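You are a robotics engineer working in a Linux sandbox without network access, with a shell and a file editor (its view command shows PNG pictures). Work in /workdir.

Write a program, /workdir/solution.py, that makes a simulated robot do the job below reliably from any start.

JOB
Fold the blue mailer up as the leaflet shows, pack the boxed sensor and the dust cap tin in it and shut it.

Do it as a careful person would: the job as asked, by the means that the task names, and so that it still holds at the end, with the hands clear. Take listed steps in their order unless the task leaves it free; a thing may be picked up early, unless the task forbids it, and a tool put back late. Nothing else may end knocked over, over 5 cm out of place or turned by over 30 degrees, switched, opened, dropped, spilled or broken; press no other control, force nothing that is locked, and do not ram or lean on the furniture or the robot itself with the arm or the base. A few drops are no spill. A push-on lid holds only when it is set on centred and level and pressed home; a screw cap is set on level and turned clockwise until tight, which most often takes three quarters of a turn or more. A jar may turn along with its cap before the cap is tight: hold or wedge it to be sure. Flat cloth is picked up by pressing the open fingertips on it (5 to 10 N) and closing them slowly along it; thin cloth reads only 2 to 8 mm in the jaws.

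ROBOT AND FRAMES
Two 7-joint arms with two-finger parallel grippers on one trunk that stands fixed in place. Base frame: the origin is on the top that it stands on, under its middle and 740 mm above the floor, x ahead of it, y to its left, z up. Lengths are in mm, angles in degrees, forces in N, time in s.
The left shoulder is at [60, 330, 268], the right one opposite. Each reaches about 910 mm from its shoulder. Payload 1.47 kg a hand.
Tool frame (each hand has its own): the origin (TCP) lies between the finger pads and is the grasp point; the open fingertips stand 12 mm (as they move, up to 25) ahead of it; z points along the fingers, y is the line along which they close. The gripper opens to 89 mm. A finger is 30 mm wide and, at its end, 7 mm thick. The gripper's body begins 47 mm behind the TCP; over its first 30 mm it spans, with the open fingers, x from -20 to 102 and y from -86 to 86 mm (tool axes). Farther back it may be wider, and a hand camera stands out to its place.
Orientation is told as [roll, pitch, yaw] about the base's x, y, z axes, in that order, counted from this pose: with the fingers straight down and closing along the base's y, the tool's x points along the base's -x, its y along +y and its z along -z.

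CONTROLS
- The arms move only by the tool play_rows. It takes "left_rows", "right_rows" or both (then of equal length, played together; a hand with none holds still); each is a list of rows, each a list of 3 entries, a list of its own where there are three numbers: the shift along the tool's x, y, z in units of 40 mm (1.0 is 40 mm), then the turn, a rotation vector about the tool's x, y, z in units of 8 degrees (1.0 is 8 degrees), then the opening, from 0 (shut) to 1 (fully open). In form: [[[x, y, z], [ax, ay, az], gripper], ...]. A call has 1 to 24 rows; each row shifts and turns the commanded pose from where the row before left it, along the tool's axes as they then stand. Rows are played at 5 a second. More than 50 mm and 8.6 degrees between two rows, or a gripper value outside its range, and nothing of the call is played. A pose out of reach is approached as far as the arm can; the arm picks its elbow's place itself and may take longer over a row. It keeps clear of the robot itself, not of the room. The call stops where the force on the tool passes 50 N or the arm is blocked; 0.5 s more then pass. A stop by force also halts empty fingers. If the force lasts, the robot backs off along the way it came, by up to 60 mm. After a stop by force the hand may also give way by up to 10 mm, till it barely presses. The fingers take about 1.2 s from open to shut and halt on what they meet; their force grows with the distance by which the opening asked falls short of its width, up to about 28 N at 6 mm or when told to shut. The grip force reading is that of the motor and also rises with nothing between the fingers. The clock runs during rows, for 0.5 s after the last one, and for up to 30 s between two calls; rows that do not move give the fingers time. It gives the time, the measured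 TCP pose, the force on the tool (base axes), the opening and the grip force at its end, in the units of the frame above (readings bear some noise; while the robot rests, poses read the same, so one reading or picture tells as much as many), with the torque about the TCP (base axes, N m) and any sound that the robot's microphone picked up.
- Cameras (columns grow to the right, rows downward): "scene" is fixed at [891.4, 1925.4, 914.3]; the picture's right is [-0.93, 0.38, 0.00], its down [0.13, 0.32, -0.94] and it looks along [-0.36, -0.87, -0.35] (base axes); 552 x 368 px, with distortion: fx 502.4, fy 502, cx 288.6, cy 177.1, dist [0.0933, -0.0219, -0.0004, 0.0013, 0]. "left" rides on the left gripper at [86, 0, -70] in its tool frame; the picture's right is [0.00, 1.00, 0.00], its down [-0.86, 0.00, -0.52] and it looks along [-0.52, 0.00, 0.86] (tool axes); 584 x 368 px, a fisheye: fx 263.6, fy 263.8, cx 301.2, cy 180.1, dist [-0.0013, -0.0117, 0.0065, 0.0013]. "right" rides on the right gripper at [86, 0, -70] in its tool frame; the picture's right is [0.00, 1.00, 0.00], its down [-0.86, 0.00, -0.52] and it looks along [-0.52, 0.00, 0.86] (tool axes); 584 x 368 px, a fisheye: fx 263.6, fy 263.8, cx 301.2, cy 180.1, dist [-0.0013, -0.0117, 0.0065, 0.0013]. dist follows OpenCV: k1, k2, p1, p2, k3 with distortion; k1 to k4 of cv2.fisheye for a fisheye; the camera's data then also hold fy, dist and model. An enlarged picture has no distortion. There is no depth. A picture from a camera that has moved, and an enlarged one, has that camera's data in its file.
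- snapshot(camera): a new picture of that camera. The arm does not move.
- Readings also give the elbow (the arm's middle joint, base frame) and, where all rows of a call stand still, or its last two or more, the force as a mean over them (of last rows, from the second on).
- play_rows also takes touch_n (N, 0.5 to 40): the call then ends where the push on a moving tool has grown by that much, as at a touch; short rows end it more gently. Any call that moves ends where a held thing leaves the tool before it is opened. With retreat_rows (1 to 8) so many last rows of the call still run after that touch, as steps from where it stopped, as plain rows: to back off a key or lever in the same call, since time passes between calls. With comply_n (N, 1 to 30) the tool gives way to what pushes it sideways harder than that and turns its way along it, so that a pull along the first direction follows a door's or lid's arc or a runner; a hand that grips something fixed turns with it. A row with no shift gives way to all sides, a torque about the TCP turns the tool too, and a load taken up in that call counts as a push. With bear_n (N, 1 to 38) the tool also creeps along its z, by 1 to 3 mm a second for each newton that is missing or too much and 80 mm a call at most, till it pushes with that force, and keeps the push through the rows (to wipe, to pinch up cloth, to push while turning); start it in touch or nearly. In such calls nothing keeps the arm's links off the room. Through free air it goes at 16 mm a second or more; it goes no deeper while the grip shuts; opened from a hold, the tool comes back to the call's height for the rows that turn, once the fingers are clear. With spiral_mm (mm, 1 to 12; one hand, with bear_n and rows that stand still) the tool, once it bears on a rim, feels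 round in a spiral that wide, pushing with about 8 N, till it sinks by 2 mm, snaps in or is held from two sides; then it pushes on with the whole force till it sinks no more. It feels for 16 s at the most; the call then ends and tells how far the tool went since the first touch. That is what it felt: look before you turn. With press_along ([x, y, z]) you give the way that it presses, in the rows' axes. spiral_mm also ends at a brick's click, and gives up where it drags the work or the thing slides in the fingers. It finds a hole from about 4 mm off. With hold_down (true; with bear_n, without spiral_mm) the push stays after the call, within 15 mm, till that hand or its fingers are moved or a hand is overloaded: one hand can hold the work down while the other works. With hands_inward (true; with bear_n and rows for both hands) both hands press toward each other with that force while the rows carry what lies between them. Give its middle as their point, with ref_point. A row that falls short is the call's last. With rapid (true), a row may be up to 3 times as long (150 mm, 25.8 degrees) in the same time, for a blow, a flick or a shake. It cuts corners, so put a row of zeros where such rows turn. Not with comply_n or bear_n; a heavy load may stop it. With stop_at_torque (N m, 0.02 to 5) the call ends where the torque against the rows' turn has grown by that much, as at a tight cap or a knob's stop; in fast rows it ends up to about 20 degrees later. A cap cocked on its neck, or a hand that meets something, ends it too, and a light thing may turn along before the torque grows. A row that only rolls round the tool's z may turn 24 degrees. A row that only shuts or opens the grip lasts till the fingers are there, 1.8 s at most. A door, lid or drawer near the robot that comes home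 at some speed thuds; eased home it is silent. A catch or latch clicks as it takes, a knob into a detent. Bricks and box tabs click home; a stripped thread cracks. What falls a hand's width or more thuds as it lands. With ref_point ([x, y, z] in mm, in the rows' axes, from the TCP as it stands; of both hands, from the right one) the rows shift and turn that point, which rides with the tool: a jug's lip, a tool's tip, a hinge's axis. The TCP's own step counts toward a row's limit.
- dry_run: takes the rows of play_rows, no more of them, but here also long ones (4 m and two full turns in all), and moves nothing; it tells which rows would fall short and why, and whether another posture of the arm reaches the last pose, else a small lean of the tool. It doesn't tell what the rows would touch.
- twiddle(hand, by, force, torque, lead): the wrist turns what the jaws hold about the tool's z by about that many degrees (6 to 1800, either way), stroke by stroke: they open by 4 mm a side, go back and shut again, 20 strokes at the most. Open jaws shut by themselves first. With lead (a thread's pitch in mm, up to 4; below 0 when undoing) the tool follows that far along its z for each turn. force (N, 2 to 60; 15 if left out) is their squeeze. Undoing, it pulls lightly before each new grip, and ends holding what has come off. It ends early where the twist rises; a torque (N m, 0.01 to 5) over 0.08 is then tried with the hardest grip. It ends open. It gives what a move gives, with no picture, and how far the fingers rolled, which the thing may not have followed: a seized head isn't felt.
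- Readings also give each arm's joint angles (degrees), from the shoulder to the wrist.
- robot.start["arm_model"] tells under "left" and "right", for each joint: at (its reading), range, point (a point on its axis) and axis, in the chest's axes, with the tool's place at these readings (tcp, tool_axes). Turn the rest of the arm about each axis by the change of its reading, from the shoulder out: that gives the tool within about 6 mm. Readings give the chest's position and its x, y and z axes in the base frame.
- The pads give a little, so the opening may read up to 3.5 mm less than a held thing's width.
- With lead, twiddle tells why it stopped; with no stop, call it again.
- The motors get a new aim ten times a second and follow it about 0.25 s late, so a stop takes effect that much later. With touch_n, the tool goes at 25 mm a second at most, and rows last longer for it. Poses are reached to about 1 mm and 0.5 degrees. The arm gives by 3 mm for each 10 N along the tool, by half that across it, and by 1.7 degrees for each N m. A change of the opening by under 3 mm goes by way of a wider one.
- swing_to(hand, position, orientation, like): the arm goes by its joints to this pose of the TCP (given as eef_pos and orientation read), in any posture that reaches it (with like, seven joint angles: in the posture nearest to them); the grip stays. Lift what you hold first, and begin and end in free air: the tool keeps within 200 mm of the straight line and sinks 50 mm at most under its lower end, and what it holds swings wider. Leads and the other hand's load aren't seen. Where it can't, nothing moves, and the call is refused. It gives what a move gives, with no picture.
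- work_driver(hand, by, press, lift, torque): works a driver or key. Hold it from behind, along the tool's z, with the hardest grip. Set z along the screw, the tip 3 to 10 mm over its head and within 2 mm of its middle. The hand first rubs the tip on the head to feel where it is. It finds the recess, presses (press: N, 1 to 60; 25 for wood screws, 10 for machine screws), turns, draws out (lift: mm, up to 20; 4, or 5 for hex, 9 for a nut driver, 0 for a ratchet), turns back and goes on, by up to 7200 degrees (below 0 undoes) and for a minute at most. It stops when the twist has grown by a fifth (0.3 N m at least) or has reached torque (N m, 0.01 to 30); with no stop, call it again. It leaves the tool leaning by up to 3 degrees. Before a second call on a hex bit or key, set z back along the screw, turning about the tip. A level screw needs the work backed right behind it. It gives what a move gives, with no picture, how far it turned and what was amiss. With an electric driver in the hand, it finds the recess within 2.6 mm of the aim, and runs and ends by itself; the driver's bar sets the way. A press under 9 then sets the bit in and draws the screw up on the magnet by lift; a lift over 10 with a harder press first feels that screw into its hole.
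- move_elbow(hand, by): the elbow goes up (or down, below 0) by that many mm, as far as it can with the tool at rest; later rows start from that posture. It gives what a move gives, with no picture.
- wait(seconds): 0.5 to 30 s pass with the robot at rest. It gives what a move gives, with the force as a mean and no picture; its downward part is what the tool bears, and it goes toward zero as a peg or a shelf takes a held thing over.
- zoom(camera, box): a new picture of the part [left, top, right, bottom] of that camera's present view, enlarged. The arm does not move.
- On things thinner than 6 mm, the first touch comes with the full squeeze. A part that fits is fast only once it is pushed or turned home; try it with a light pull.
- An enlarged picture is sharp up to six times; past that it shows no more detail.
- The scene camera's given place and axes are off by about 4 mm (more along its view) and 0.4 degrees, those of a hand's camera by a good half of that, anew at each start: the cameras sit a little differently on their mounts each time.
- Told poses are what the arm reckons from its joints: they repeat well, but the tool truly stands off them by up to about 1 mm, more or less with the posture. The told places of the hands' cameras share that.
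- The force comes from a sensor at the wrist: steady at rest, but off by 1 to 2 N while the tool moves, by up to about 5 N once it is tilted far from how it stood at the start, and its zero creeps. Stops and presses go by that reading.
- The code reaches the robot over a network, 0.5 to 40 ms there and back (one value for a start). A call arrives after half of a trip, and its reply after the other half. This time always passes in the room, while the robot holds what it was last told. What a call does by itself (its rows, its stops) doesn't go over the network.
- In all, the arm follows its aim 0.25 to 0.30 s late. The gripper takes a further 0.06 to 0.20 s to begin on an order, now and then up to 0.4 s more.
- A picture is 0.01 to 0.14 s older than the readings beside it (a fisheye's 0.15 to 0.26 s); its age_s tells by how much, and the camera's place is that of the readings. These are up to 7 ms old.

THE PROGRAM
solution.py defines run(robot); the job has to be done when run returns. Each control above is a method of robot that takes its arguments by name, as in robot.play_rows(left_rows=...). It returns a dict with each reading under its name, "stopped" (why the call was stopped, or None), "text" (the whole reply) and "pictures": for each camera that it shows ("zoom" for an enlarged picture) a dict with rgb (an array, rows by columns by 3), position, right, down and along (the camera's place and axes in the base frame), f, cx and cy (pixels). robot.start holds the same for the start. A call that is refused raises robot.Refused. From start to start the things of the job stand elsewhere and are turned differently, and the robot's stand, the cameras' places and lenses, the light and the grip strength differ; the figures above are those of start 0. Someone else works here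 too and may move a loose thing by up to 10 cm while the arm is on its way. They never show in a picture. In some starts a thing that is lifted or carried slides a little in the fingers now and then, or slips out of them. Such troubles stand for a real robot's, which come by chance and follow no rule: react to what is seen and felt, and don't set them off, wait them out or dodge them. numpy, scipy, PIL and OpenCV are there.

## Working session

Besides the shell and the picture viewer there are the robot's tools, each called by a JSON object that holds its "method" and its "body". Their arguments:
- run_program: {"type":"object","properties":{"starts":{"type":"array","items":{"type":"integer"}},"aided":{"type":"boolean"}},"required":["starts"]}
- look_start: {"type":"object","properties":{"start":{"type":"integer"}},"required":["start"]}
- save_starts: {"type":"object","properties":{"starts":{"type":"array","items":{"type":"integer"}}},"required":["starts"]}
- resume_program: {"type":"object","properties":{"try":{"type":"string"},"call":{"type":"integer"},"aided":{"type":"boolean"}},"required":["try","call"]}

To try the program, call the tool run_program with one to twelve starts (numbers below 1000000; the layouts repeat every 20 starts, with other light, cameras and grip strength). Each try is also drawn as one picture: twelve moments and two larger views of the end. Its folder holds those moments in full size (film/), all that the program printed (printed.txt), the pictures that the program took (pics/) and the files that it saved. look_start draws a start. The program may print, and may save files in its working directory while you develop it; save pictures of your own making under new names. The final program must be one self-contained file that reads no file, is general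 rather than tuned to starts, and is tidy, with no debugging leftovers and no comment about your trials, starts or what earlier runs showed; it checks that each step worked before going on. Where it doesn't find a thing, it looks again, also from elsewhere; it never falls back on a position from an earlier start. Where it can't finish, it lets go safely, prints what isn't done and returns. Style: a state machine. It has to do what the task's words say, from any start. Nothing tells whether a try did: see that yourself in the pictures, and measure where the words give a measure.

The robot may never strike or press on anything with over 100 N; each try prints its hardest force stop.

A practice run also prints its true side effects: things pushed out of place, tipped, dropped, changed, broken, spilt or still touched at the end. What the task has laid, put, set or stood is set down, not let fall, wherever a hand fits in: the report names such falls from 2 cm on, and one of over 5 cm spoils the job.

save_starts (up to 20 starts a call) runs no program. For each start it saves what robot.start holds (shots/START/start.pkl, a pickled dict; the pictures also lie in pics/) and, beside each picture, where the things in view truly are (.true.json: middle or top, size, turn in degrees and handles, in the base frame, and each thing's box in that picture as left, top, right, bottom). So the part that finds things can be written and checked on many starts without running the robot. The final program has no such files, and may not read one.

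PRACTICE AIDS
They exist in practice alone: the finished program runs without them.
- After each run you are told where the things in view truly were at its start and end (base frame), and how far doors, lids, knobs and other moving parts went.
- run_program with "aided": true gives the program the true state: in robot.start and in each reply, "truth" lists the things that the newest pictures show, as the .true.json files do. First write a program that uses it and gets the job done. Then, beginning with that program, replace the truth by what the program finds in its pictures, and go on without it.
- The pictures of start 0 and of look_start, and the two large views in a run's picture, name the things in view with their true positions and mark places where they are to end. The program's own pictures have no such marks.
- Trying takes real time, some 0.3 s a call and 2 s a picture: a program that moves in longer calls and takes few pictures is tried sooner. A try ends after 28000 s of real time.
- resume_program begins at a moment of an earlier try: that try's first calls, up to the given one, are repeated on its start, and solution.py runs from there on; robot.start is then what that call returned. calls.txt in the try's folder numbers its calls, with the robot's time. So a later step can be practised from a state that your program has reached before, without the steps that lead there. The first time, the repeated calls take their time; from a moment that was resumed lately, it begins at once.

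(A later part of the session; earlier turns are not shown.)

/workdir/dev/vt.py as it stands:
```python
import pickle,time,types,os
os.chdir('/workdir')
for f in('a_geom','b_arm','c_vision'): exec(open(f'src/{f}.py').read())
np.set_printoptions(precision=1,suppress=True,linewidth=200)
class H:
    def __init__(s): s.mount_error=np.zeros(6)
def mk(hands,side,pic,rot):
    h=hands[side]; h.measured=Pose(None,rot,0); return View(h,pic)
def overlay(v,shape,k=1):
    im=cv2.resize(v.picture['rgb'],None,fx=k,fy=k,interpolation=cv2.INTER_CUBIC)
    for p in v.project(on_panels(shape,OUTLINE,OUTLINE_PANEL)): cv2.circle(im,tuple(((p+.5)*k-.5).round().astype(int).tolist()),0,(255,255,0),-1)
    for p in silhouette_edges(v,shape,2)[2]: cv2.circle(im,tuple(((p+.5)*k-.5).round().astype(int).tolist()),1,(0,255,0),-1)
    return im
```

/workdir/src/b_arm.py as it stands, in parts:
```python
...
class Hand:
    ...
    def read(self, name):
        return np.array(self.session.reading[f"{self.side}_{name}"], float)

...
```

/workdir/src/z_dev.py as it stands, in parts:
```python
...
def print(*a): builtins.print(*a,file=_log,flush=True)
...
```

{"method": "run_program", "body": {"starts": [0,7,12,13], "aided": true}}

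```text
start 0: the program ran to its end; ended at 190 s after 127 calls; force stops 1, the hardest at 50 N; side effects: none; picture: runs/033_start0/film.png
truly, at the start (base frame, mm): blue mailer middle [199.0, 81.0, 2.0], turned 126.0 degrees; boxed sensor middle [225.0, -218.0, 10.0], turned -41.0 degrees; blue mailer inside top [196.0, 79.0, 3.0], turned 126.0 degrees; dust cap tin middle [240.0, -320.0, 9.0], turned -59.0 degrees; blue mailer left front ear middle [330.0, 42.0, 2.0], turned to -0.0 degrees (shut 90.0, open 0.0); blue mailer left wall top middle [289.0, -42.0, 2.0], turned to 0.0 degrees (shut 90.0, open 0.0); blue mailer left outer wall middle [269.0, -15.0, 2.0], turned to -0.0 degrees (shut 90.0, open 0.0); blue mailer left inner wall middle [309.0, -69.0, 2.0], turned to 0.0 degrees (shut 90.0, open 0.0); blue mailer front wall middle [267.0, 131.0, 2.0], turned to 0.0 degrees (shut 90.0, open 0.0); blue mailer left back ear middle [196.0, -55.0, 2.0], turned to 0.0 degrees (shut 90.0, open 0.0); blue mailer back wall middle [131.0, 32.0, 2.0], turned to -0.0 degrees (shut 90.0, open 0.0); blue mailer right front ear middle [202.0, 218.0, 2.0], turned to -0.0 degrees (shut 90.0, open 0.0); blue mailer right outer wall middle [129.0, 178.0, 2.0], turned to -0.0 degrees (shut 90.0, open 0.0); blue mailer left lid wing middle [123.0, -97.0, 2.0], turned to 0.0 degrees (shut 90.0, open 0.0); blue mailer right wall top middle [110.0, 205.0, 2.0], turned to 0.0 degrees (shut 90.0, open 0.0); blue mailer lid middle [65.0, -16.0, 2.0], turned to -0.0 degrees (shut 90.0, open 0.0)
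truly, at the end (base frame, mm): blue mailer middle [227.0, 209.0, 2.0], turned -147.0 degrees; boxed sensor middle [299.0, -279.0, 10.0], turned 0.0 degrees; blue mailer inside top [229.0, 206.0, 3.0], turned -147.0 degrees; dust cap tin middle [291.0, -371.0, 9.0], turned -12.0 degrees; blue mailer right inner wall middle [71.0, 107.0, 2.0], turned to 0.1 degrees (shut 90.0, open 0.0); blue mailer right wall top middle [98.0, 126.0, 2.0], turned to -0.1 degrees (shut 90.0, open 0.0); blue mailer right front ear middle [104.0, 200.0, 30.0], turned to -7.9 degrees (shut 90.0, open 0.0); blue mailer tuck flap middle [318.0, 69.0, 154.0], turned to -0.7 degrees (shut 90.0, open 0.0); blue mailer right outer wall middle [127.0, 144.0, 2.0], turned to 0.0 degrees (shut 90.0, open 0.0); blue mailer right back ear middle [177.0, 87.0, 21.0], turned to -0.5 degrees (shut 90.0, open 0.0); blue mailer right lid wing middle [212.0, 50.0, 87.0], turned to 1.4 degrees (shut 90.0, open 0.0); blue mailer left lid wing middle [378.0, 158.0, 87.0], turned to 0.1 degrees (shut 90.0, open 0.0); blue mailer lid middle [295.0, 104.0, 87.0], turned to 15.8 degrees (shut 90.0, open 0.0); blue mailer front wall middle [196.0, 256.0, 32.0], turned to 85.2 degrees (shut 90.0, open 0.0); blue mailer back wall middle [268.0, 145.0, 22.0], turned to 42.5 degrees (shut 90.0, open 0.0); blue mailer left back ear middle [358.0, 205.0, 21.0], turned to 0.1 degrees (shut 90.0, open 0.0)
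truly, parts that move: blue mailer left front ear turns from 90 (shut) to 0 (open) degrees: -0 at the start, -19.7 to -0 on the way, -8 at the end; blue mailer left wall top turns from 90 (shut) to 0 (open) degrees: 0 at the start, 0 to 0 on the way, -0 at the end; blue mailer left outer wall turns from 90 (shut) to 0 (open) degrees: -0 at the start, -0.2 to 1.3 on the way, 0.5 at the end; blue mailer left inner wall turns from 90 (shut) to 0 (open) degrees: 0 at the start, 0 to 0 on the way, -0 at the end; blue mailer front wall turns from 90 (shut) to 0 (open) degrees: 0 at the start, 0 to 145.1 on the way, 85.2 at the end; blue mailer left back ear turns from 90 (shut) to 0 (open) degrees: 0 at the start, 0 to 0.1 on the way, 0.1 at the end; blue mailer back wall turns from 90 (shut) to 0 (open) degrees: -0 at the start, -0 to 80.5 on the way, 42.5 at the end; blue mailer right front ear turns from 90 (shut) to 0 (open) degrees: -0 at the start, -19.7 to -0 on the way, -7.9 at the end

start 7: the program ran to its end; ended at 391 s after 226 calls; force stops 0; side effects: none; picture: runs/033_start7/film.png
truly, at the start (base frame, mm): blue mailer middle [326.0, 239.0, 2.0], turned 129.0 degrees; boxed sensor middle [319.0, -157.0, 10.0], turned 97.0 degrees; blue mailer inside top [322.0, 236.0, 3.0], turned 129.0 degrees; dust cap tin middle [347.0, 10.0, 9.0], turned -101.0 degrees; blue mailer right front ear middle [322.0, 375.0, 2.0], turned to -0.0 degrees (shut 90.0, open 0.0); blue mailer front wall middle [391.0, 291.0, 2.0], turned to 0.0 degrees (shut 90.0, open 0.0); blue mailer left inner wall middle [442.0, 94.0, 2.0], turned to 0.0 degrees (shut 90.0, open 0.0); blue mailer right outer wall middle [251.0, 332.0, 2.0], turned to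 -0.0 degrees (shut 90.0, open 0.0); blue mailer right wall top middle [230.0, 358.0, 2.0], turned to 0.0 degrees (shut 90.0, open 0.0); blue mailer left front ear middle [458.0, 206.0, 2.0], turned to -0.0 degrees (shut 90.0, open 0.0); blue mailer left wall top middle [421.0, 120.0, 2.0], turned to -0.0 degrees (shut 90.0, open 0.0); blue mailer right inner wall middle [209.0, 384.0, 2.0], turned to 0.0 degrees (shut 90.0, open 0.0); blue mailer left back ear middle [329.0, 103.0, 2.0], turned to 0.0 degrees (shut 90.0, open 0.0); blue mailer left outer wall middle [400.0, 146.0, 2.0], turned to -0.0 degrees (shut 90.0, open 0.0); blue mailer left lid wing middle [258.0, 57.0, 2.0], turned to 0.0 degrees (shut 90.0, open 0.0); blue mailer right back ear middle [193.0, 272.0, 2.0], turned to 0.0 degrees (shut 90.0, open 0.0)
truly, at the end (base frame, mm): blue mailer middle [260.0, 32.0, 2.0], turned 110.0 degrees; boxed sensor middle [298.0, -280.0, 10.0], turned 0.0 degrees; blue mailer inside top [256.0, 31.0, 3.0], turned 110.0 degrees; dust cap tin middle [290.0, -372.0, 9.0], turned -99.0 degrees; blue mailer left inner wall middle [296.0, -67.0, 71.0], turned to 65.8 degrees (shut 90.0, open 0.0); blue mailer left wall top middle [304.0, -89.0, 51.0], turned to 29.9 degrees (shut 90.0, open 0.0); blue mailer left front ear middle [319.0, -37.0, 32.0], turned to 89.1 degrees (shut 90.0, open 0.0); blue mailer left lid wing middle [214.0, -90.0, 110.0], turned to 0.3 degrees (shut 90.0, open 0.0); blue mailer left outer wall middle [297.0, -70.0, 24.0], turned to 48.3 degrees (shut 90.0, open 0.0); blue mailer left back ear middle [253.0, -63.0, 36.0], turned to 85.1 degrees (shut 90.0, open 0.0); blue mailer right front ear middle [277.0, 154.0, 30.0], turned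 to -6.0 degrees (shut 90.0, open 0.0); blue mailer front wall middle [312.0, 52.0, 32.0], turned to 85.9 degrees (shut 90.0, open 0.0); blue mailer lid middle [180.0, 3.0, 110.0], turned to -0.3 degrees (shut 90.0, open 0.0); blue mailer right outer wall middle [219.0, 144.0, 2.0], turned to 0.5 degrees (shut 90.0, open 0.0); blue mailer back wall middle [201.0, 11.0, 31.0], turned to 74.1 degrees (shut 90.0, open 0.0); blue mailer tuck flap middle [160.0, -4.0, 186.0], turned to 1.1 degrees (shut 90.0, open 0.0)
truly, parts that move: blue mailer right front ear turns from 90 (shut) to 0 (open) degrees: -0 at the start, -17.5 to -0 on the way, -6 at the end; blue mailer front wall turns from 90 (shut) to 0 (open) degrees: 0 at the start, 0 to 144.2 on the way, 85.9 at the end; blue mailer left inner wall turns from 90 (shut) to 0 (open) degrees: 0 at the start, 0 to 114 on the way, 65.8 at the end; blue mailer right outer wall turns from 90 (shut) to 0 (open) degrees: -0 at the start, -0 to 2.4 on the way, 0.5 at the end; blue mailer right wall top turns from 90 (shut) to 0 (open) degrees: 0 at the start, -1 to 2.3 on the way, 1.1 at the end; blue mailer left front ear turns from 90 (shut) to 0 (open) degrees: -0 at the start, -17.5 to 158.6 on the way, 89.1 at the end; blue mailer left wall top turns from 90 (shut) to 0 (open) degrees: -0 at the start, -0 to 48.2 on the way, 29.9 at the end; blue mailer right inner wall turns from 90 (shut) to 0 (open) degrees: 0 at the start, 0 to 2 on the way, 1.3 at the end

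start 12: the program ran to its end; ended at 298 s after 185 calls; force stops 0; side effects: none; picture: runs/033_start12/film.png
truly, at the start (base frame, mm): blue mailer middle [272.0, 335.0, 2.0], turned 100.0 degrees; boxed sensor middle [227.0, -124.0, 10.0], turned 170.0 degrees; blue mailer inside top [268.0, 334.0, 3.0], turned 100.0 degrees; dust cap tin middle [258.0, -5.0, 9.0], turned 157.0 degrees; blue mailer right front ear middle [335.0, 456.0, 2.0], turned to -0.0 degrees (shut 90.0, open 0.0); blue mailer right wall top middle [246.0, 486.0, 2.0], turned to 0.0 degrees (shut 90.0, open 0.0); blue mailer right inner wall middle [240.0, 518.0, 2.0], turned to 0.0 degrees (shut 90.0, open 0.0); blue mailer right outer wall middle [252.0, 452.0, 2.0], turned to -0.0 degrees (shut 90.0, open 0.0); blue mailer front wall middle [354.0, 349.0, 2.0], turned to 0.0 degrees (shut 90.0, open 0.0); blue mailer left inner wall middle [304.0, 151.0, 2.0], turned to 0.0 degrees (shut 90.0, open 0.0); blue mailer right back ear middle [172.0, 428.0, 2.0], turned to 0.0 degrees (shut 90.0, open 0.0); blue mailer left wall top middle [298.0, 184.0, 2.0], turned to 0.0 degrees (shut 90.0, open 0.0); blue mailer left front ear middle [372.0, 242.0, 2.0], turned to -0.0 degrees (shut 90.0, open 0.0); blue mailer left outer wall middle [292.0, 218.0, 2.0], turned to -0.0 degrees (shut 90.0, open 0.0); blue mailer back wall middle [189.0, 321.0, 2.0], turned to -0.0 degrees (shut 90.0, open 0.0)
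truly, at the end (base frame, mm): blue mailer middle [260.0, 30.0, 2.0], turned 110.0 degrees; boxed sensor middle [297.0, -281.0, 10.0], turned -180.0 degrees; blue mailer inside top [256.0, 28.0, 3.0], turned 110.0 degrees; dust cap tin middle [289.0, -372.0, 9.0], turned 156.0 degrees; blue mailer right front ear middle [277.0, 151.0, 30.0], turned to -6.8 degrees (shut 90.0, open 0.0); blue mailer tuck flap middle [220.0, 15.0, 191.0], turned to -0.7 degrees (shut 90.0, open 0.0); blue mailer front wall middle [312.0, 49.0, 32.0], turned to 86.0 degrees (shut 90.0, open 0.0); blue mailer right lid wing middle [175.0, 104.0, 114.0], turned to -0.3 degrees (shut 90.0, open 0.0); blue mailer lid middle [209.0, 11.0, 113.0], turned to 15.4 degrees (shut 90.0, open 0.0); blue mailer right outer wall middle [219.0, 141.0, 2.0], turned to 0.1 degrees (shut 90.0, open 0.0); blue mailer right wall top middle [207.0, 173.0, 2.0], turned to -0.7 degrees (shut 90.0, open 0.0); blue mailer right back ear middle [165.0, 110.0, 30.0], turned to -11.5 degrees (shut 90.0, open 0.0); blue mailer right inner wall middle [196.0, 204.0, 2.0], turned to 0.6 degrees (shut 90.0, open 0.0); blue mailer back wall middle [206.0, 10.0, 32.0], turned to 82.8 degrees (shut 90.0, open 0.0); blue mailer left front ear middle [352.0, -52.0, 30.0], turned to -6.8 degrees (shut 90.0, open 0.0); blue mailer left lid wing middle [244.0, -82.0, 114.0], turned to 0.2 degrees (shut 90.0, open 0.0)
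truly, parts that move: blue mailer right front ear turns from 90 (shut) to 0 (open) degrees: -0 at the start, -18.3 to -0 on the way, -6.8 at the end; blue mailer right wall top turns from 90 (shut) to 0 (open) degrees: 0 at the start, -1 to 0 on the way, -0.7 at the end; blue mailer right inner wall turns from 90 (shut) to 0 (open) degrees: 0 at the start, 0 to 1.1 on the way, 0.6 at the end; blue mailer right outer wall turns from 90 (shut) to 0 (open) degrees: -0 at the start, -0 to 0.9 on the way, 0.1 at the end; blue mailer front wall turns from 90 (shut) to 0 (open) degrees: 0 at the start, 0 to 144.6 on the way, 86 at the end; blue mailer left inner wall turns from 90 (shut) to 0 (open) degrees: 0 at the start, 0 to 0 on the way, -0 at the end; blue mailer right back ear turns from 90 (shut) to 0 (open) degrees: 0 at the start, -25.3 to 0.1 on the way, -11.5 at the end; blue mailer left wall top turns from 90 (shut) to 0 (open) degrees: 0 at the start, 0 to 0 on the way, -0 at the end

start 13: the program ran to its end; ended at 90 s after 62 calls; force stops 0; side effects: none; picture: runs/033_start13/film.png
truly, at the start (base frame, mm): blue mailer middle [205.0, 85.0, 2.0], turned 107.0 degrees; boxed sensor middle [188.0, -208.0, 10.0], turned 163.0 degrees; blue mailer inside top [202.0, 84.0, 3.0], turned 107.0 degrees; dust cap tin middle [101.0, -92.0, 11.0], turned -47.0 degrees; blue mailer front wall middle [285.0, 110.0, 2.0], turned to -0.0 degrees (shut 90.0, open 0.0); blue mailer right front ear middle [252.0, 213.0, 2.0], turned to -0.0 degrees (shut 90.0, open 0.0); blue mailer left inner wall middle [261.0, -93.0, 2.0], turned to 0.0 degrees (shut 90.0, open 0.0); blue mailer left front ear middle [317.0, 6.0, 2.0], turned to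 -0.0 degrees (shut 90.0, open 0.0); blue mailer left wall top middle [251.0, -61.0, 2.0], turned to 0.0 degrees (shut 90.0, open 0.0); blue mailer left outer wall middle [241.0, -29.0, 2.0], turned to 0.0 degrees (shut 90.0, open 0.0); blue mailer right outer wall middle [170.0, 198.0, 2.0], turned to -0.0 degrees (shut 90.0, open 0.0); blue mailer right wall top middle [160.0, 231.0, 2.0], turned to 0.0 degrees (shut 90.0, open 0.0); blue mailer left back ear middle [159.0, -43.0, 2.0], turned to 0.0 degrees (shut 90.0, open 0.0); blue mailer right inner wall middle [150.0, 263.0, 2.0], turned to 0.0 degrees (shut 90.0, open 0.0); blue mailer back wall middle [125.0, 60.0, 2.0], turned to -0.0 degrees (shut 90.0, open 0.0); blue mailer right back ear middle [94.0, 164.0, 2.0], turned to 0.0 degrees (shut 90.0, open 0.0)
truly, at the end (base frame, mm): blue mailer middle [220.0, 89.0, 2.0], turned 105.0 degrees; boxed sensor middle [297.0, -279.0, 10.0], turned 180.0 degrees; blue mailer inside top [216.0, 88.0, 3.0], turned 105.0 degrees; dust cap tin middle [293.0, -373.0, 9.0], turned -45.0 degrees; leaflet middle [-213.0, 186.0, 133.0], turned 112.0 degrees; blue mailer tuck flap middle [-17.0, 25.0, 2.0], turned to -0.0 degrees (shut 90.0, open 0.0); blue mailer lid middle [59.0, 46.0, 2.0], turned to 0.0 degrees (shut 90.0, open 0.0); blue mailer right lid wing middle [33.0, 142.0, 2.0], turned to 0.0 degrees (shut 90.0, open 0.0); blue mailer left lid wing middle [85.0, -50.0, 2.0], turned to 0.0 degrees (shut 90.0, open 0.0); blue mailer back wall middle [139.0, 67.0, 2.0], turned to -0.0 degrees (shut 90.0, open 0.0); blue mailer right back ear middle [112.0, 172.0, 2.0], turned to 0.0 degrees (shut 90.0, open 0.0); blue mailer left back ear middle [168.0,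 -37.0, 2.0], turned to 0.0 degrees (shut 90.0, open 0.0); blue mailer right inner wall middle [172.0, 269.0, 2.0], turned to 0.0 degrees (shut 90.0, open 0.0); blue mailer right front ear middle [272.0, 215.0, 2.0], turned to 0.0 degrees (shut 90.0, open 0.0); blue mailer right wall top middle [180.0, 237.0, 2.0], turned to 0.0 degrees (shut 90.0, open 0.0)
truly, parts that move: blue mailer front wall turns from 90 (shut) to 0 (open) degrees: -0 at the start, -0 to -0 on the way, 0 at the end; blue mailer right front ear turns from 90 (shut) to 0 (open) degrees: -0 at the start, -0 to -0 on the way, 0 at the end; blue mailer left inner wall turns from 90 (shut) to 0 (open) degrees: 0 at the start, 0 to 0 on the way, 0 at the end; blue mailer left front ear turns from 90 (shut) to 0 (open) degrees: -0 at the start, -0 to -0 on the way, -0 at the end; blue mailer left wall top turns from 90 (shut) to 0 (open) degrees: 0 at the start, 0 to 0 on the way, -0 at the end; blue mailer left outer wall turns from 90 (shut) to 0 (open) degrees: 0 at the start, 0 to 0 on the way, 0 at the end; blue mailer right outer wall turns from 90 (shut) to 0 (open) degrees: -0 at the start, -0 to -0 on the way, -0 at the end; blue mailer right wall top turns from 90 (shut) to 0 (open) degrees: 0 at the start, 0 to 0 on the way, 0 at the end
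```

```bash
cd /workdir; for s in 0 7; do echo "#### $s"; cut -c1-190 runs/033_start$s/log.txt; done
```

```text
#### 0
== find the things call0 t0.0 real0
  L1 t36 [199.  82. 126.] err[ 0.6 -0.1  0.2] ag0.99 d0.2 
== make room call23 t35.5 real34
  item dust cap tin [ 240. -320.    0.] share0.83 err[-0.5  0.5] z9.0 tilt0 
  item dust cap tin [ 290. -370.   45.] share0.84 err[-1.1  0.5] z9.0 tilt0 
  item boxed sensor [ 224. -217.  319.] share0.79 err[-0.8  1.4] z10.0 tilt0 
  item boxed sensor [ 298. -279.  360.] share0.78 err[-0.8  0.1] z10.0 tilt0 
== raise the front wall call53 t75.2 real80
  L2 t76 [198.  82. 126.] err[ 1.5 -0.1 -0. ] ag0.98 d0.4 
  L3 t81 [199.  82. 126.] err[ 0.5 -0.9  0.1] ag0.97 d0.2 
  L4 t90 [200.  84. 126.] err[ 1.  -0.3  0. ] ag0.93 d0.4 
  L5 t103 [198.  82. 125.] err[-0.4  1.  -0.6] ag0.83 d0.6 f14/13
  L6 t113 [200.  84. 126.] err[ 0.8  0.  -0.1] ag0.97 d0.2 f55/52
== set the front wall call84 t113.0 real151
  L7 t114 [200.  84. 126.] err[ 0.8 -0.  -0.1] ag0.97 d0.2 f55/52
  L8 t124 [198.  84. 126.] err[1.5 1.  0. ] ag0.98 d0.5 f55/52
  L9 t135 [276. 110. 184.] err[ 0.4  1.3 -0.5] ag0.92 d0.4 f92/90
== raise the back wall call105 t151.7 real230
  L10 t167 [273. 111. 184.] err[ 2.1 -0.4  0.2] ag0.61 d1.1 f89/86 b11/9 l3/6 fe+0/-8 fe-0/-8
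  L11 t167 [277. 112. 183.] err[-1.8 -0.4 -0.6] ag0.66 d0.7 f88/86 b11/9 l4/6 fe+0/-8 fe-0/-8
  L12 t167 [273. 111. 184.] err[ 2.1 -0.5  0.3] ag0.61 d1.1 f89/86 b11/9 l3/6 fe+0/-8 fe-0/-8
  L13 t180 [274. 112. 183.] err[ 1.1 -2.1  0.4] ag0.55 d1.0 f85/86 b35/37 l0/2 fe+0/-8
  L14 t180 [274. 112. 183.] err[ 1.1 -2.1  0.3] ag0.60 d1.0 f86/86 b35/37 l0/2 fe+0/-8
  L15 t180 [274. 112. 183.] err[ 1.1 -2.1  0.4] ag0.55 d1.0 f85/86 b35/37 l0/2 fe+0/-8
    STOP 184.6 stopped in row 17 (left hand): the force on the tool passed its limit at 50 N (the reading _run_module_as_main/_run_code/raise_back
Could not raise the back wall: the right hand was stopped: stopped in row 17 (left hand): the force on the tool passed its limit at 50 N (the readings are from after the stop); the commanded
Not done: raise the back wall, fold the left ears, lock the left wall, fold the right ears, lock the right wall, pack the sensor, pack the tin, fold the right wing, fold the tuck flap, fold 
end t 189.7 real 299
#### 7
== find the things call0 t0.0 real0
  L1 t41 [326. 238. 129.] err[-0.9  0.3 -0.4] ag0.99 d0.2 
== make room call22 t40.6 real37
  item boxed sensor [ 318. -158.   96.] share0.76 err[-0.8 -0.9] z10.0 tilt0 
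  item boxed sensor [ 297. -280.   -0.] share0.77 err[-1.2  0. ] z10.0 tilt0 
  item dust cap tin [346.   9.   0.] share0.82 err[-1.2 -0.6] z9.0 tilt0 
  item dust cap tin [395.   2.   0.] share0.82 err[-0.8 -0.5] z9.0 tilt0 
  item dust cap tin [395.   2.   0.] share0.82 err[-1.1 -0.5] z9.0 tilt0 
  item dust cap tin [ 288. -372.    0.] share0.82 err[-2.  0.] z9.0 tilt0 
== raise the front wall call65 t96.5 real107
  L2 t98 [326. 238. 129.] err[-0.5  0.4 -0.4] ag0.98 d0.3 
  L3 t106 [325. 238. 129.] err[-0.4  1.1 -0.4] ag0.98 d0.2 
  L4 t114 [327. 241. 129.] err[-0.5 -0.6 -0.4] ag0.89 d0.4 
  L5 t125 [327. 241. 129.] err[-1.1 -0.3 -0.1] ag0.96 d0.9 f14/14
  L6 t135 [326. 239. 129.] err[-0.6  0.3 -0.5] ag0.97 d0.2 f54/52
== set the front wall call96 t134.7 real168
  L7 t136 [326. 239. 129.] err[-0.6  0.2 -0.5] ag0.97 d0.2 f54/52
  L8 t146 [328. 240. 129.] err[-1.3 -1.  -0.4] ag0.97 d0.5 f55/52
  L9 t157 [275. 107. 184.] err[-1.9  3.  -0.9] ag0.91 d0.5 f91/89
== raise the back wall call116 t173.5 real252
  L10 t189 [275. 110. 184.] err[-2.7 -0.4 -0.2] ag0.76 d1.3 f91/86 b11/9 l4/6 fe+0/-6 fe-0/-6
  L11 t201 [272. 108. 183.] err[-0.6  0.6  0.3] ag0.74 d0.7 f90/85 b35/37 l4/2 fe+0/-6
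  L12 t224 [271. 113. 185.] err[ 0.1 -0.9 -0.1] ag0.86 d0.3 f90/85 b84/83 l4/1 fe+0/-6
== fold the left ears call142 t227.9 real354
  L13 t229 [271. 113. 185.] err[ 0.2 -0.9 -0.2] ag0.69 d0.4 f88/85 b87/83 l4/1 fe+0/-6
  L14 t229 [271. 113. 185.] err[ 0.2 -0.8 -0.2] ag0.67 d0.3 f88/85 b87/83 l4/1 fe+0/-6
  L15 t229 [271. 113. 185.] err[ 0.2 -0.8 -0.2] ag0.67 d0.3 f88/85 b87/83 l4/1 fe+0/-6
  L16 t245 [272. 111. 185.] err[-1.2  1.4 -0.4] ag0.96 d0.3 f89/85 b83/83 fe+0/-6 fe-0/-6
  L17 t253 [272. 113. 185.] err[-1.4 -0.6 -0.4] ag0.91 d0.2 f90/85 b84/83 fe+0/-6 fe-0/-6
  L18 t264 [261.  32. 110.] err[-2.6 -1.2 -0.2] ag0.87 d0.4 f92/90 b79/76 l-3/0 fe+0/-6 fe-0/-6
  L19 t296 [260.  31. 110.] err[-2.7  0.4 -0.1] ag0.66 d0.3 f92/90 b78/71 l-3 fe+0/-6 fe-90/92 be-90/85
  L20 t296 [260.  31. 110.] err[-2.7  0.3 -0.1] ag0.64 d0.3 f92/90 b78/71 l-3 fe+0/-6 fe-90/92 be-90/85
  L21 t296 [260.  31. 110.] err[-2.7  0.3 -0.1] ag0.64 d0.3 f92/90 b78/71 l-3 fe+0/-6 fe-90/92 be-90/85
== lock the left wall call179 t296.0 real490
    STOP 348.1 stopped in row 1 (right hand): the held thing left the tool; the commanded pose is now the _run_module_as_main/_run_code/roll_side
    STOP 356.9 stopped in row 3 (right hand): the held thing left the tool; the commanded pose is now the _run_module_as_main/_run_code/roll_side
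    STOP 357.8 stopped in row 1 (right hand): the held thing left the tool; the commanded pose is now the _run_module_as_main/_run_code/roll_side
    STOP 378.3 stopped in row 1 (right hand): the held thing left the tool; the commanded pose is now the _run_module_as_main/_run_code/roll_side
Could not lock the left wall: the side wall's tabs do not click home.
Not done: lock the left wall, fold the right ears, lock the right wall, pack the sensor, pack the tin, fold the right wing, fold the tuck flap, fold the left wing, shut the lid.
end t 390.9 real 715
```

```bash
cd /workdir; for s in 12 13; do echo "#### $s"; cut -c1-190 runs/033_start$s/log.txt; done
```

```text
#### 12
== find the things call0 t0.0 real0
    refused swing_to it found no way there; nothing moved right [251. 255. 287.] [-63. -72.  70.  75.  81. 107. -32.]
  L1 t41 [271. 335. 100.] err[ 0.3  1.4 -0.3] ag0.99 d0.2 
== make room call23 t41.4 real38
  item boxed sensor [ 227. -124.  170.] share0.73 err[-0.1  0.4] z10.0 tilt0 
  item boxed sensor [ 297. -281.  180.] share0.71 err[-0.2  0.2] z10.0 tilt0 
  item dust cap tin [257.  -4.   0.] share0.82 err[-1.4  0.5] z9.0 tilt0 
  item dust cap tin [ 287. -372.    0.] share0.81 err[-1.8 -0.4] z9.0 tilt0 
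== raise the front wall call54 t85.3 real91
  L2 t86 [270. 335. 100.] err[ 0.6  1.9 -0.3] ag0.98 d0.3 
  L3 t96 [269. 337. 100.] err[ 1.9  2.3 -0.2] ag0.85 d0.4 
    STOP 99.6 stopped in row 5 (right hand): the held thing left the tool; the commanded pose is now the _run_module_as_main/_run_code/raise_front/drag
    STOP 103.0 stopped in row 3 (right hand): the held thing left the tool; the commanded pose is now the _run_module_as_main/_run_code/raise_front/drag
  L4 t106 [272. 258.  94.] err[1.7 2.3 0.3] ag0.98 d0.3 
  L5 t109 [272. 258.  94.] err[2.2 2.2 0.3] ag0.92 d0.4 
    STOP 115.8 stopped in row 3 (right hand): the held thing left the tool; the commanded pose is now the _run_module_as_main/_run_code/raise_front/drag
  L6 t118 [266. 179.  92.] err[ 1.4  2.1 -0.2] ag0.99 d0.3 
  L7 t130 [268. 177.  92.] err[-0.9  0.4 -0.2] ag0.93 d0.3 
  L8 t140 [266. 178.  92.] err[ 1.2  1.8 -0.4] ag0.87 d0.3 
  L9 t154 [266. 177.  92.] err[ 0.4  2.2 -0.5] ag0.79 d0.6 f16/14
  L10 t163 [267. 176.  91.] err[-1.   0.3 -0.5] ag0.77 d0.3 f55/51
== set the front wall call114 t163.4 real248
  L11 t165 [267. 176.  91.] err[-0.7  0.4 -0.6] ag0.79 d0.3 f55/51
  L12 t175 [267. 177.  91.] err[-0.1 -0.  -0.6] ag0.97 d0.4 f54/51
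  L13 t190 [275. 108. 185.] err[ 0.4  1.2 -0.5] ag0.86 d0.6 f91/89
== raise the back wall call135 t205.8 real318
  L14 t221 [275. 106. 183.] err[-1.8  1.8 -1. ] ag0.55 d2.5 f88/86 b11/8 l2/6 fe+0/-7 fe-0/-7
  L15 t221 [265. 105. 179.] err[ 8.6  2.3 -5. ] ag0.36 d3.7 f81/86 b10/8 l2/6 fe+0/-7 fe-0/-7
  L16 t221 [254. 105. 181.] err[19.6  1.8 -3.1] ag0.34 d3.6 f85/86 b10/8 l2/6 fe+0/-7 fe-0/-7
  L17 t235 [271. 108. 184.] err[ 0.8  0.2 -0.4] ag0.64 d1.0 f86/86 b39/36 fe+0/-7
  L18 t235 [271. 108. 184.] err[ 0.8  0.3 -0.5] ag0.64 d1.0 f87/86 b39/36 fe+0/-7
  L19 t235 [271. 108. 184.] err[ 0.8  0.3 -0.5] ag0.66 d1.0 f87/86 b39/36 fe+0/-7
  L20 t258 [267. 102. 183.] err[ 0.2 -0.4 -0. ] ag0.59 d0.3 f84 b86/89 l0/15 fe+0/-7 be+0/-12 be-0/-12
  L21 t258 [267. 102. 183.] err[ 0.2 -0.4 -0. ] ag0.59 d0.3 f84 b86/89 l0/15 fe+0/-7 be+0/-12 be-0/-12
  L22 t258 [267. 102. 183.] err[ 0.2 -0.4 -0. ] ag0.58 d0.3 f84 b86/89 l0/15 fe+0/-7 be+0/-12 be-0/-12
== fold the left ears call161 t262.6 real451
  L23 t264 [267. 103. 183.] err[ 0.2 -1.3  0. ] ag0.74 d0.4 f86/82 b97/89 l2/15 fe+0/-7 be+0/-12 be-0/-12
  L24 t276 [267. 103. 183.] err[-0.2 -0.5 -0.2] ag0.86 d0.4 f86/82 b98/89 l2/15 fe+0/-7 be+0/-12 fe-0/-7
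  L25 t288 [260.  29. 110.] err[-1.3  0.4 -0. ] ag0.61 d0.3 f92/90 b91/83 l3/15 fe+0/-7 be+0/-12 fe-0/-7
  L26 t288 [260.  29. 110.] err[-1.4  0.4 -0.1] ag0.61 d0.3 f92/90 b91/83 l3/15 fe+0/-7 be+0/-12 fe-0/-7
  L27 t288 [260.  29. 110.] err[-1.4  0.4 -0.1] ag0.62 d0.3 f92/90 b91/83 l3/15 fe+0/-7 be+0/-12 fe-0/-7
    refused swing_to it found no way there; nothing moved right [261.  30. 308.] [-39. -74.  55. 117.  59. 105.  -8.]
    REACH 293.2 /_run_code/fold_ears/bring_to/carry/locate/inspect/go/travel
    REACH 294.0 /_run_code/fold_ears/bring_to/carry/locate/inspect/go/travel
Could not fold the left ears: the right hand did not get to its work.
Not done: fold the left ears, lock the left wall, fold the right ears, lock the right wall, pack the sensor, pack the tin, fold the right wing, fold the tuck flap, fold the left wing, shut t
end t 297.8 real 497
#### 13
== find the things call0 t0.0 real0
  L1 t36 [206.  85. 107.] err[-0.2 -0.5  0.2] ag0.95 d0.2 
== make room call22 t36.5 real35
  item boxed sensor [ 188. -210.  162.] share0.75 err[ 0.  -1.9] z10.0 tilt0 
  item boxed sensor [ 298. -280.  179.] share0.75 err[ 0.5 -1.4] z10.0 tilt0 
  item dust cap tin [100. -94.   0.] share0.87 err[-1.1 -1.9] z11.0 tilt5 
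  item dust cap tin [ 292. -373.    0.] share0.84 err[-1.2 -0.1] z9.0 tilt0 
== raise the front wall call53 t78.1 real85
  L2 t79 [205.  85. 107.] err[ 0.4 -0.2  0.4] ag0.98 d0.4 
    refused swing_to it found no way there; nothing moved right [ 92. 124. 147.] [-142.  -63.  -90.  111.  -79.  118.   67.]
    REACH 88.8 _run_module_as_main/_run_code/raise_front/go/travel
    refused swing_to it found no way there; nothing moved right [ 92. 124. 147.] [-142.  -63.  -90.  111.  -79.  118.   67.]
    REACH 89.5 _run_module_as_main/_run_code/raise_front/go/travel
Could not raise the front wall: the right hand did not get to its work.
Not done: raise the front wall, set the front wall, raise the back wall, fold the left ears, lock the left wall, fold the right ears, lock the right wall, pack the sensor, pack the tin, fold
end t 89.5 real 101
```

View /workdir/runs/033_start7/film.png

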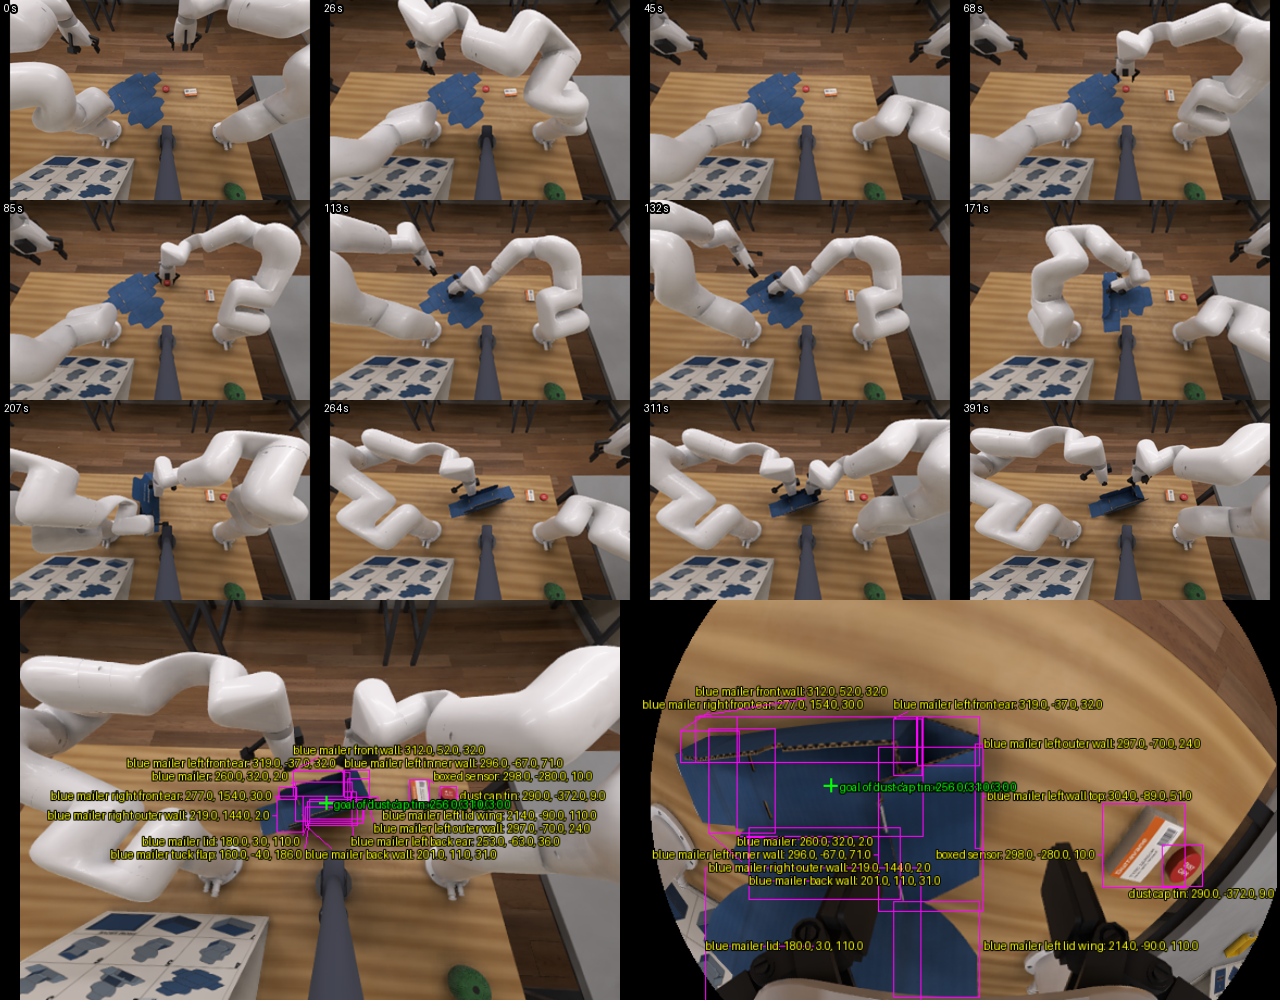

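```bash
cd /workdir; cat dev/steps.py | cut -c1-250; cat dev/st_side.py | cut -c1-250; ls runs/033_start7/pics | tail -30 | tr '\n' ' '
```

```text
FRONT=A(0,-1,0); BACK=A(0,1,0)
def frame(K,P): M=Rz(K[2]); return [(A(K[0],K[1],0)+M@p,M@R,g) for p,R,g in P]
def best_cam(j,h,make):
    return max((h.plan(j.W(make(c)))[0],c) for c in(1,-1))[1]
def hold(j,h,make,f=30,z=120,cam=None):
    P=j.W(make(cam or best_cam(j,h,make))); h.go(P,z); h.move([shifted(P[0],(0,0,4))]); h.bear(f,7,hold_down=True); h.show('hold')
def preload(j,h,w,out,force,tries=4):
    """Slides the pad in from pose w, where it just meets the edge, till it pushes with force."""
    o=j.M@out; d=0; f0=h.read('force')@o; f=0
    for k in range(tries):
        d+=(force-f)*0.55+(1.5 if k and f<1.5 else 0)
        h.move([shifted(w,-o*d)],step=5,rest=2); f=h.read('force')@o-f0; h.show(f'preload {d:.1f} {f:.1f}')
        if abs(f-force)<0.15*force+0.7: break
    return d,f
def now(j): return (j.c[0],j.c[1],np.degrees(np.arctan2(j.M[1,0],j.M[0,0])))
def carry_path(K0,K1,rel):
    d=A(*K1)-A(*K0); d[2]=(d[2]+180)%360-180; n=int(abs(d[2])/10)+2
    return [w for t in np.linspace(0,1,n) for w in frame(A(*K0)+d*t,[rel])]
def carry(j,h,K,rel):
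    h.move(carry_path(now(j),K,shifted(rel,(0,0,1)))[1:],step=25,turn=5); j.c=A(K[0],K[1],0); j.M=Rz(K[2]); h.move(j.W([rel])); h.show('carried')
def turned(rel,a): Q=Rx(90-a); hinge=A(0,-53.6,1.5); return (hinge+Q@(rel[0]-hinge),Q@rel[1],rel[2])
def lift_front(j,h,g):
    X=30; E=lambda u,z,cam,gap=44:at((X,-53.6-u,z),FRONT,5,cam,gap,gap/2)
    def under(a,r,lean,cam): return at((X,-53.6-r*cd(a)-1.5*sd(a),max(7.5,1.5+r*sd(a)-1.5*cd(a))),FRONT,lean,cam,36,18)
    whole=lambda c:j.W([E(67,8,c),E(50,36,c),under(0,75,45,c),under(105,44,20,c)])
    cam=max((h.plan(whole(c))[0],c) for c in(1,-1))[1]
    if not getattr(j,'held',0): hold(j,g,lambda c:[hold_pose(X,27,(-1,0.45,0),40,c)],33,cam=-1)
    P=j.W([E(67,8,cam),E(67,-0.3,cam),E(60.7,-0.3,cam)]); h.go(whole(cam),100); h.move(P[:1]); h.move(P[1:2],step=5,rest=2); h.show('down')
    d,f=preload(j,h,P[2],FRONT,16); e=(h.actual[0]-h.pose[0])@(j.M@FRONT); L=60.7; back=d-e
    def arc(a): return at((X,-53.6-(L*cd(a)-back-e*cd(a)),L*sd(a)+2*min(1,a/8)-0.4*e*sd(a)-0.3),FRONT,5,cam,44,22)
    h.move(j.W([arc(a) for a in range(5,36,5)]),step=8,rest=2); h.show('arc')
    h.move([shifted(h.pose,j.M@A(0,-30,0))],step=10)
    h.move(j.W([shifted(under(0,80,45,cam),(0,0,20)),under(0,75,45,cam)]),rest=2); h.show('low')
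    h.move(j.W([under(*v,cam) for v in((5,56,45),(15,52,45),(30,50,45),(45,46,40),(60,44,30),(75,44,25),(90,44,20),(105,44,20))]),step=12,rest=2); h.show('105')
    h.move(j.W([under(*v,cam) for v in((85,44,20),(65,44,20),(50,46,25),(50,110,25))]))
    g.move([shifted(g.pose,(0,0,15)),shifted(g.pose,-g.R[:,2]*150+A(0,0,60))]); park(j,g); j.peek('lifted',True)
def grip_wall(j,h,X,more,side=0,a=None,cams=(1,-1)):
    a=max(50,j.truth['front wall']['now']) if a is None else a
    rel=lambda c:pinch_pose(X,35.5,side,c,0); out=lambda c,r:shifted(turned(rel(c),a),-turned(rel(c),a)[1][:,2]*r,44)
    whole=lambda c:j.W([out(c,50),out(c,0),rel(c)])+more(rel(c))
    c=max((h.plan(whole(c))[0],c) for c in cams)[1]
    h.go(whole(c),130); h.move(j.W([out(c,50),out(c,0)])); h.move(j.W([turned(rel(c),a)]),rest=3); h.show('pinch'); h.move(j.W([rel(c)])); return rel(c)
def let_go(j,h): h.move([shifted(h.pose,(0,0,0),40)],rest=1); h.move([shifted(h.pose,-h.R[:,2]*70)])
def park(j,h):
    s=1 if h is j.L else -1
    h.go([(A(330,330*s,250),tool((0,0,-1),(1,0,0)),h.gap)],250)
def set_front(j,h,K):
    rel=grip_wall(j,h,-40,lambda r:carry_path(now(j),K,r)+frame(K,[turned(r,145)]),cams=(-1,)); carry(j,h,K,rel)
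    h.move(j.W([turned(rel,a) for a in range(97,147,7)]),rest=8); h.show('over'); j.peek('over')
    h.move(j.W([turned(rel,a) for a in range(139,80,-7)])); return rel
def tilted(side,pitch,camdir): return Rx(-pitch)@Ry(side)@tool((0,0,-1),camdir)
def ears(j,h,s,wait=4):
    cam=-s
    for e in(1,-1):
        a,b=ear_path(s,e,cam); P=j.W(a)
        if e==1: h.go(P+j.W(b+sum(ear_path(s,-1,cam),[])+sum(roll_path(s,cam),[])),120)
        h.move(P[:2]); h.move(P[2:],step=15); j.peek(f'ear {e} 160'); j.robot.wait(seconds=wait)
        h.move(j.W(b),step=25); j.peek(f'ear {e} free')
def press_top(j,h,s):
    T=lambda z:at((s*85,0,z),(s,0,0),0,-s,0)
    h.move([shifted(h.pose,(0,0,0),36)],rest=1); h.move([raised(h.pose,80)]); j.peek('side free')
    h.move(j.W([T(80)]),rest=2); h.move(j.W([T(68)])); h.bear(15,8); h.show('top'); j.peek('top pressed'); h.move(j.W([T(120)])); j.peek('top free',True)
def side_wall(j,h,g,rel,s):
    cam=-s; up,roll,press=roll_path(s,cam); C=A(-s*216,0,0) if s<0 else A(-s*90,0,0)
    h.move(j.W([shifted(up[0],(0,0,40)),up[0]]))
    g.move(j.W([heeled(rel,-s*(7 if s<0 else 6),0,C)])); h.move(j.W(up[1:2])); j.peek('under')
    g.move(j.W([rel])); h.move(j.W(up[2:]),step=20); j.peek('side 85')
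    h.move(j.W(roll+press[:3]),step=10); j.peek('rolled')
    for gap in(20,15,11,7):
        h.move(j.W([at((s*90,0,22),(s,0,0),0,cam,gap,gap/2)]),rest=3); h.show(f'gap {gap}'); j.peek(f'gap {gap}')
    press_top(j,h,s)
152_right.json 152_right.png 159_left.json 159_left.png 160_right.json 160_right.png 168_left.json 168_left.png 169_right.json 169_right.png 173_left.json 173_left.png 174_right.json 174_right.png 182_left.json 182_left.png 183_right.json 183_right.png 188_left.json 188_left.png 189_right.json 189_right.png 197_left.json 197_left.png 198_right.json 198_right.png 212_left.json 212_left.png 213_right.json 213_right.png 
```

```bash
cd /workdir; ls runs/033_start0/film runs/033_start12/film; tail -12 runs/033_start0/calls.txt; cat > dev/ov.py <<'E'
# overlay of logged looks: ov.py run n1 n2 ...
import sys; exec(open('/workdir/dev/vt.py').read())
def load(run,n):
    vs,shape,spread,fit,T=pickle.load(open(f'/workdir/runs/{run}/look{n}.pkl','rb')); hands={'left':H(),'right':H()}; V=[]
    for side,pic,rot,me in vs: hands[side].mount_error=me; V.append(mk(hands,side,pic,rot))
    return V,shape,spread,fit,T
if __name__=='__main__':
    rows=[]
    for n in sys.argv[2:]:
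        V,shape,spread,fit,T=load(sys.argv[1],n); rows.append(np.hstack([overlay(v,fit) for v in V[:2]]))
    cv2.imwrite('/tmp/a.png',np.vstack(rows)[...,::-1])
E
python3 dev/ov.py 033_start0 10 13; python3 - <<'E'
from PIL import Image; import glob
a=Image.open('/tmp/a.png'); fs=sorted(glob.glob('/workdir/runs/033_start0/film/*'))
print(fs)
E
```

```text
runs/033_start0/film:
00_0s.png
01_17s.png
02_29s.png
03_45s.png
04_58s.png
05_75s.png
06_89s.png
07_108s.png
08_121s.png
09_149s.png
10_167s.png
11_190s.png

runs/033_start12/film:
00_0s.png
01_17s.png
02_40s.png
03_63s.png
04_80s.png
05_100s.png
06_119s.png
07_142s.png
08_170s.png
09_215s.png
10_254s.png
11_298s.png
116 171.5 s play_rows
117 173.3 s play_rows
118 177.1 s play_rows
119 179.1 s play_rows
120 180.1 s wait
121 180.1 s snapshot
122 180.1 s snapshot
123 184.6 s play_rows
124 185.8 s play_rows
125 187.2 s play_rows
126 188.3 s play_rows
127 189.7 s play_rows
['/workdir/runs/033_start0/film/00_0s.png', '/workdir/runs/033_start0/film/01_17s.png', '/workdir/runs/033_start0/film/02_29s.png', '/workdir/runs/033_start0/film/03_45s.png', '/workdir/runs/033_start0/film/04_58s.png', '/workdir/runs/033_start0/film/05_75s.png', '/workdir/runs/033_start0/film/06_89s.png', '/workdir/runs/033_start0/film/07_108s.png', '/workdir/runs/033_start0/film/08_121s.png', '/workdir/runs/033_start0/film/09_149s.png', '/workdir/runs/033_start0/film/10_167s.png', '/workdir/runs/033_start0/film/11_190s.png']
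```

View /tmp/a.png

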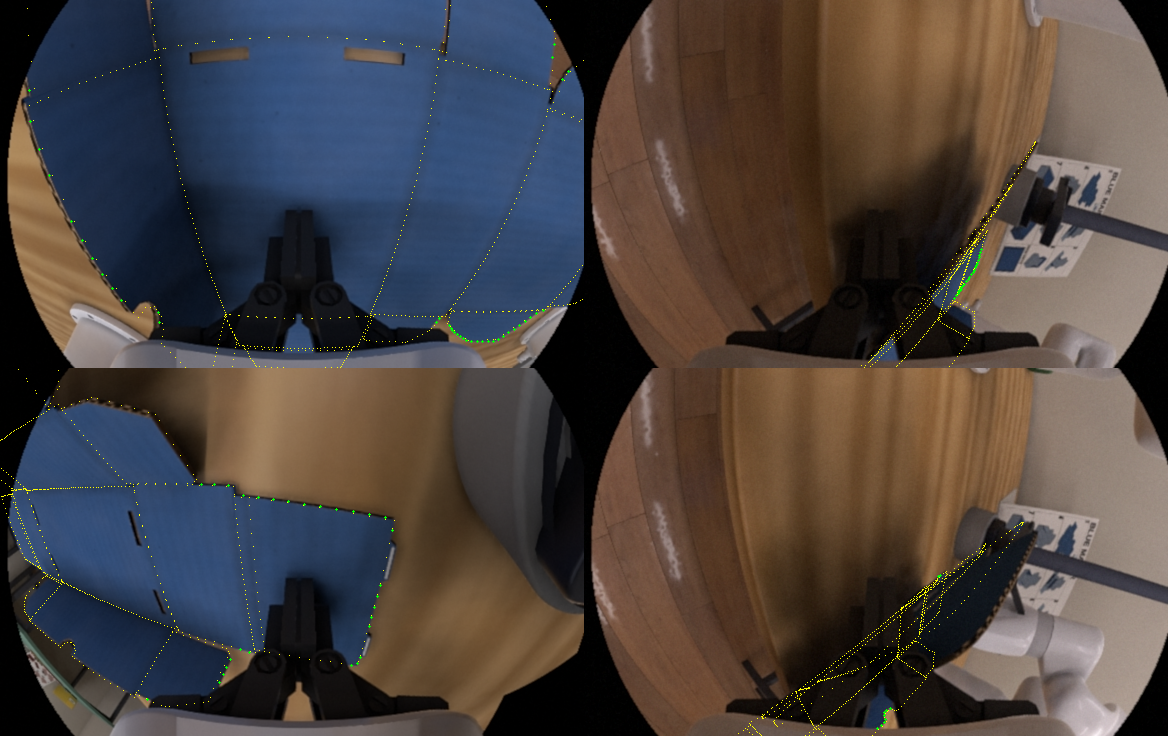

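```bash
cd /workdir; ls -t dev/e*.py | head -8; grep -l "rod(" dev/*.py; for f in $(grep -l "rod(" dev/e*.py); do echo "--- $f"; cut -c1-240 $f | head -30; done | tail -50; grep -l "rod(" runs/*/solution.py | tr '\n' ' '
```

```text
dev/e16.py
dev/e15.py
dev/e14.py
dev/e13.py
dev/e10.py
dev/e12.py
dev/e11.py
dev/e9.py
dev/e13.py
dev/st_back.py
--- dev/e13.py
def run(robot):
    j=Job(robot); j.peek('start',True); j.L.gap=0; j.R.gap=0; h=j.R; g=j.L
    def edge(a,r,pitch,side=-5):
        R=tilted(side,pitch,(0,1,0)); return (A(0,53.6+r*cd(a)+1.5*sd(a),1.5+r*sd(a)-1.5*cd(a))+R[:,0]*16,R,0)
    up=[rod(a) for a in range(40,91,10)]+[rod(100,-40,175),rod(110,-25,150),edge(115,110,20,-15),edge(122,80,15,-10),edge(130,52,10),edge(140,50,5),edge(150,50,0),edge(160,50,0)]
    h.move(j.W(up[:-3]),step=30,rest=2); h.show('130'); j.peek('back 130')
    h.move(j.W(up[-3:]),step=15,rest=2); h.show('160'); j.peek('back 160'); robot.wait(seconds=10)
    h.move(j.W([edge(145,50,0),edge(130,52,10),edge(110,54,20),edge(90,56,25),edge(70,60,35),edge(70,140,35)]),step=30,rest=3); j.peek('free',True)
    g.move([shifted(g.pose,(0,0,15)),shifted(g.pose,-g.R[:,2]*60+A(0,0,60))])
    j.R.move([shifted(j.R.pose,j.M@A(0,60,0)),shifted(j.R.pose,j.M@A(-120,120,60))]); j.R.go([(A(400,-250,200),tool((0,0,-1),(1,0,0)),0)],160)
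    j.L.move([raised(j.L.pose,130)]); j.L.move([shifted(j.L.pose,j.M@A(-80,-110,0))])
    K=(250,60,110); rel=grip_wall(j,j.L,55,lambda r:carry_path(now(j),K,r),cams=(1,)); carry(j,j.L,K,rel); j.peek('carried')
    ears(j,j.R,-1); side_wall(j,j.R,j.L,rel,-1)
runs/021_start0/solution.py runs/022_start0/solution.py runs/023_start0/solution.py runs/024_start0/solution.py runs/025_start0/solution.py runs/026_start0/solution.py runs/027_start0/solution.py runs/028_start0/solution.py runs/029_start0/solution.py runs/030_start0/solution.py runs/031_start0/solution.py 
```

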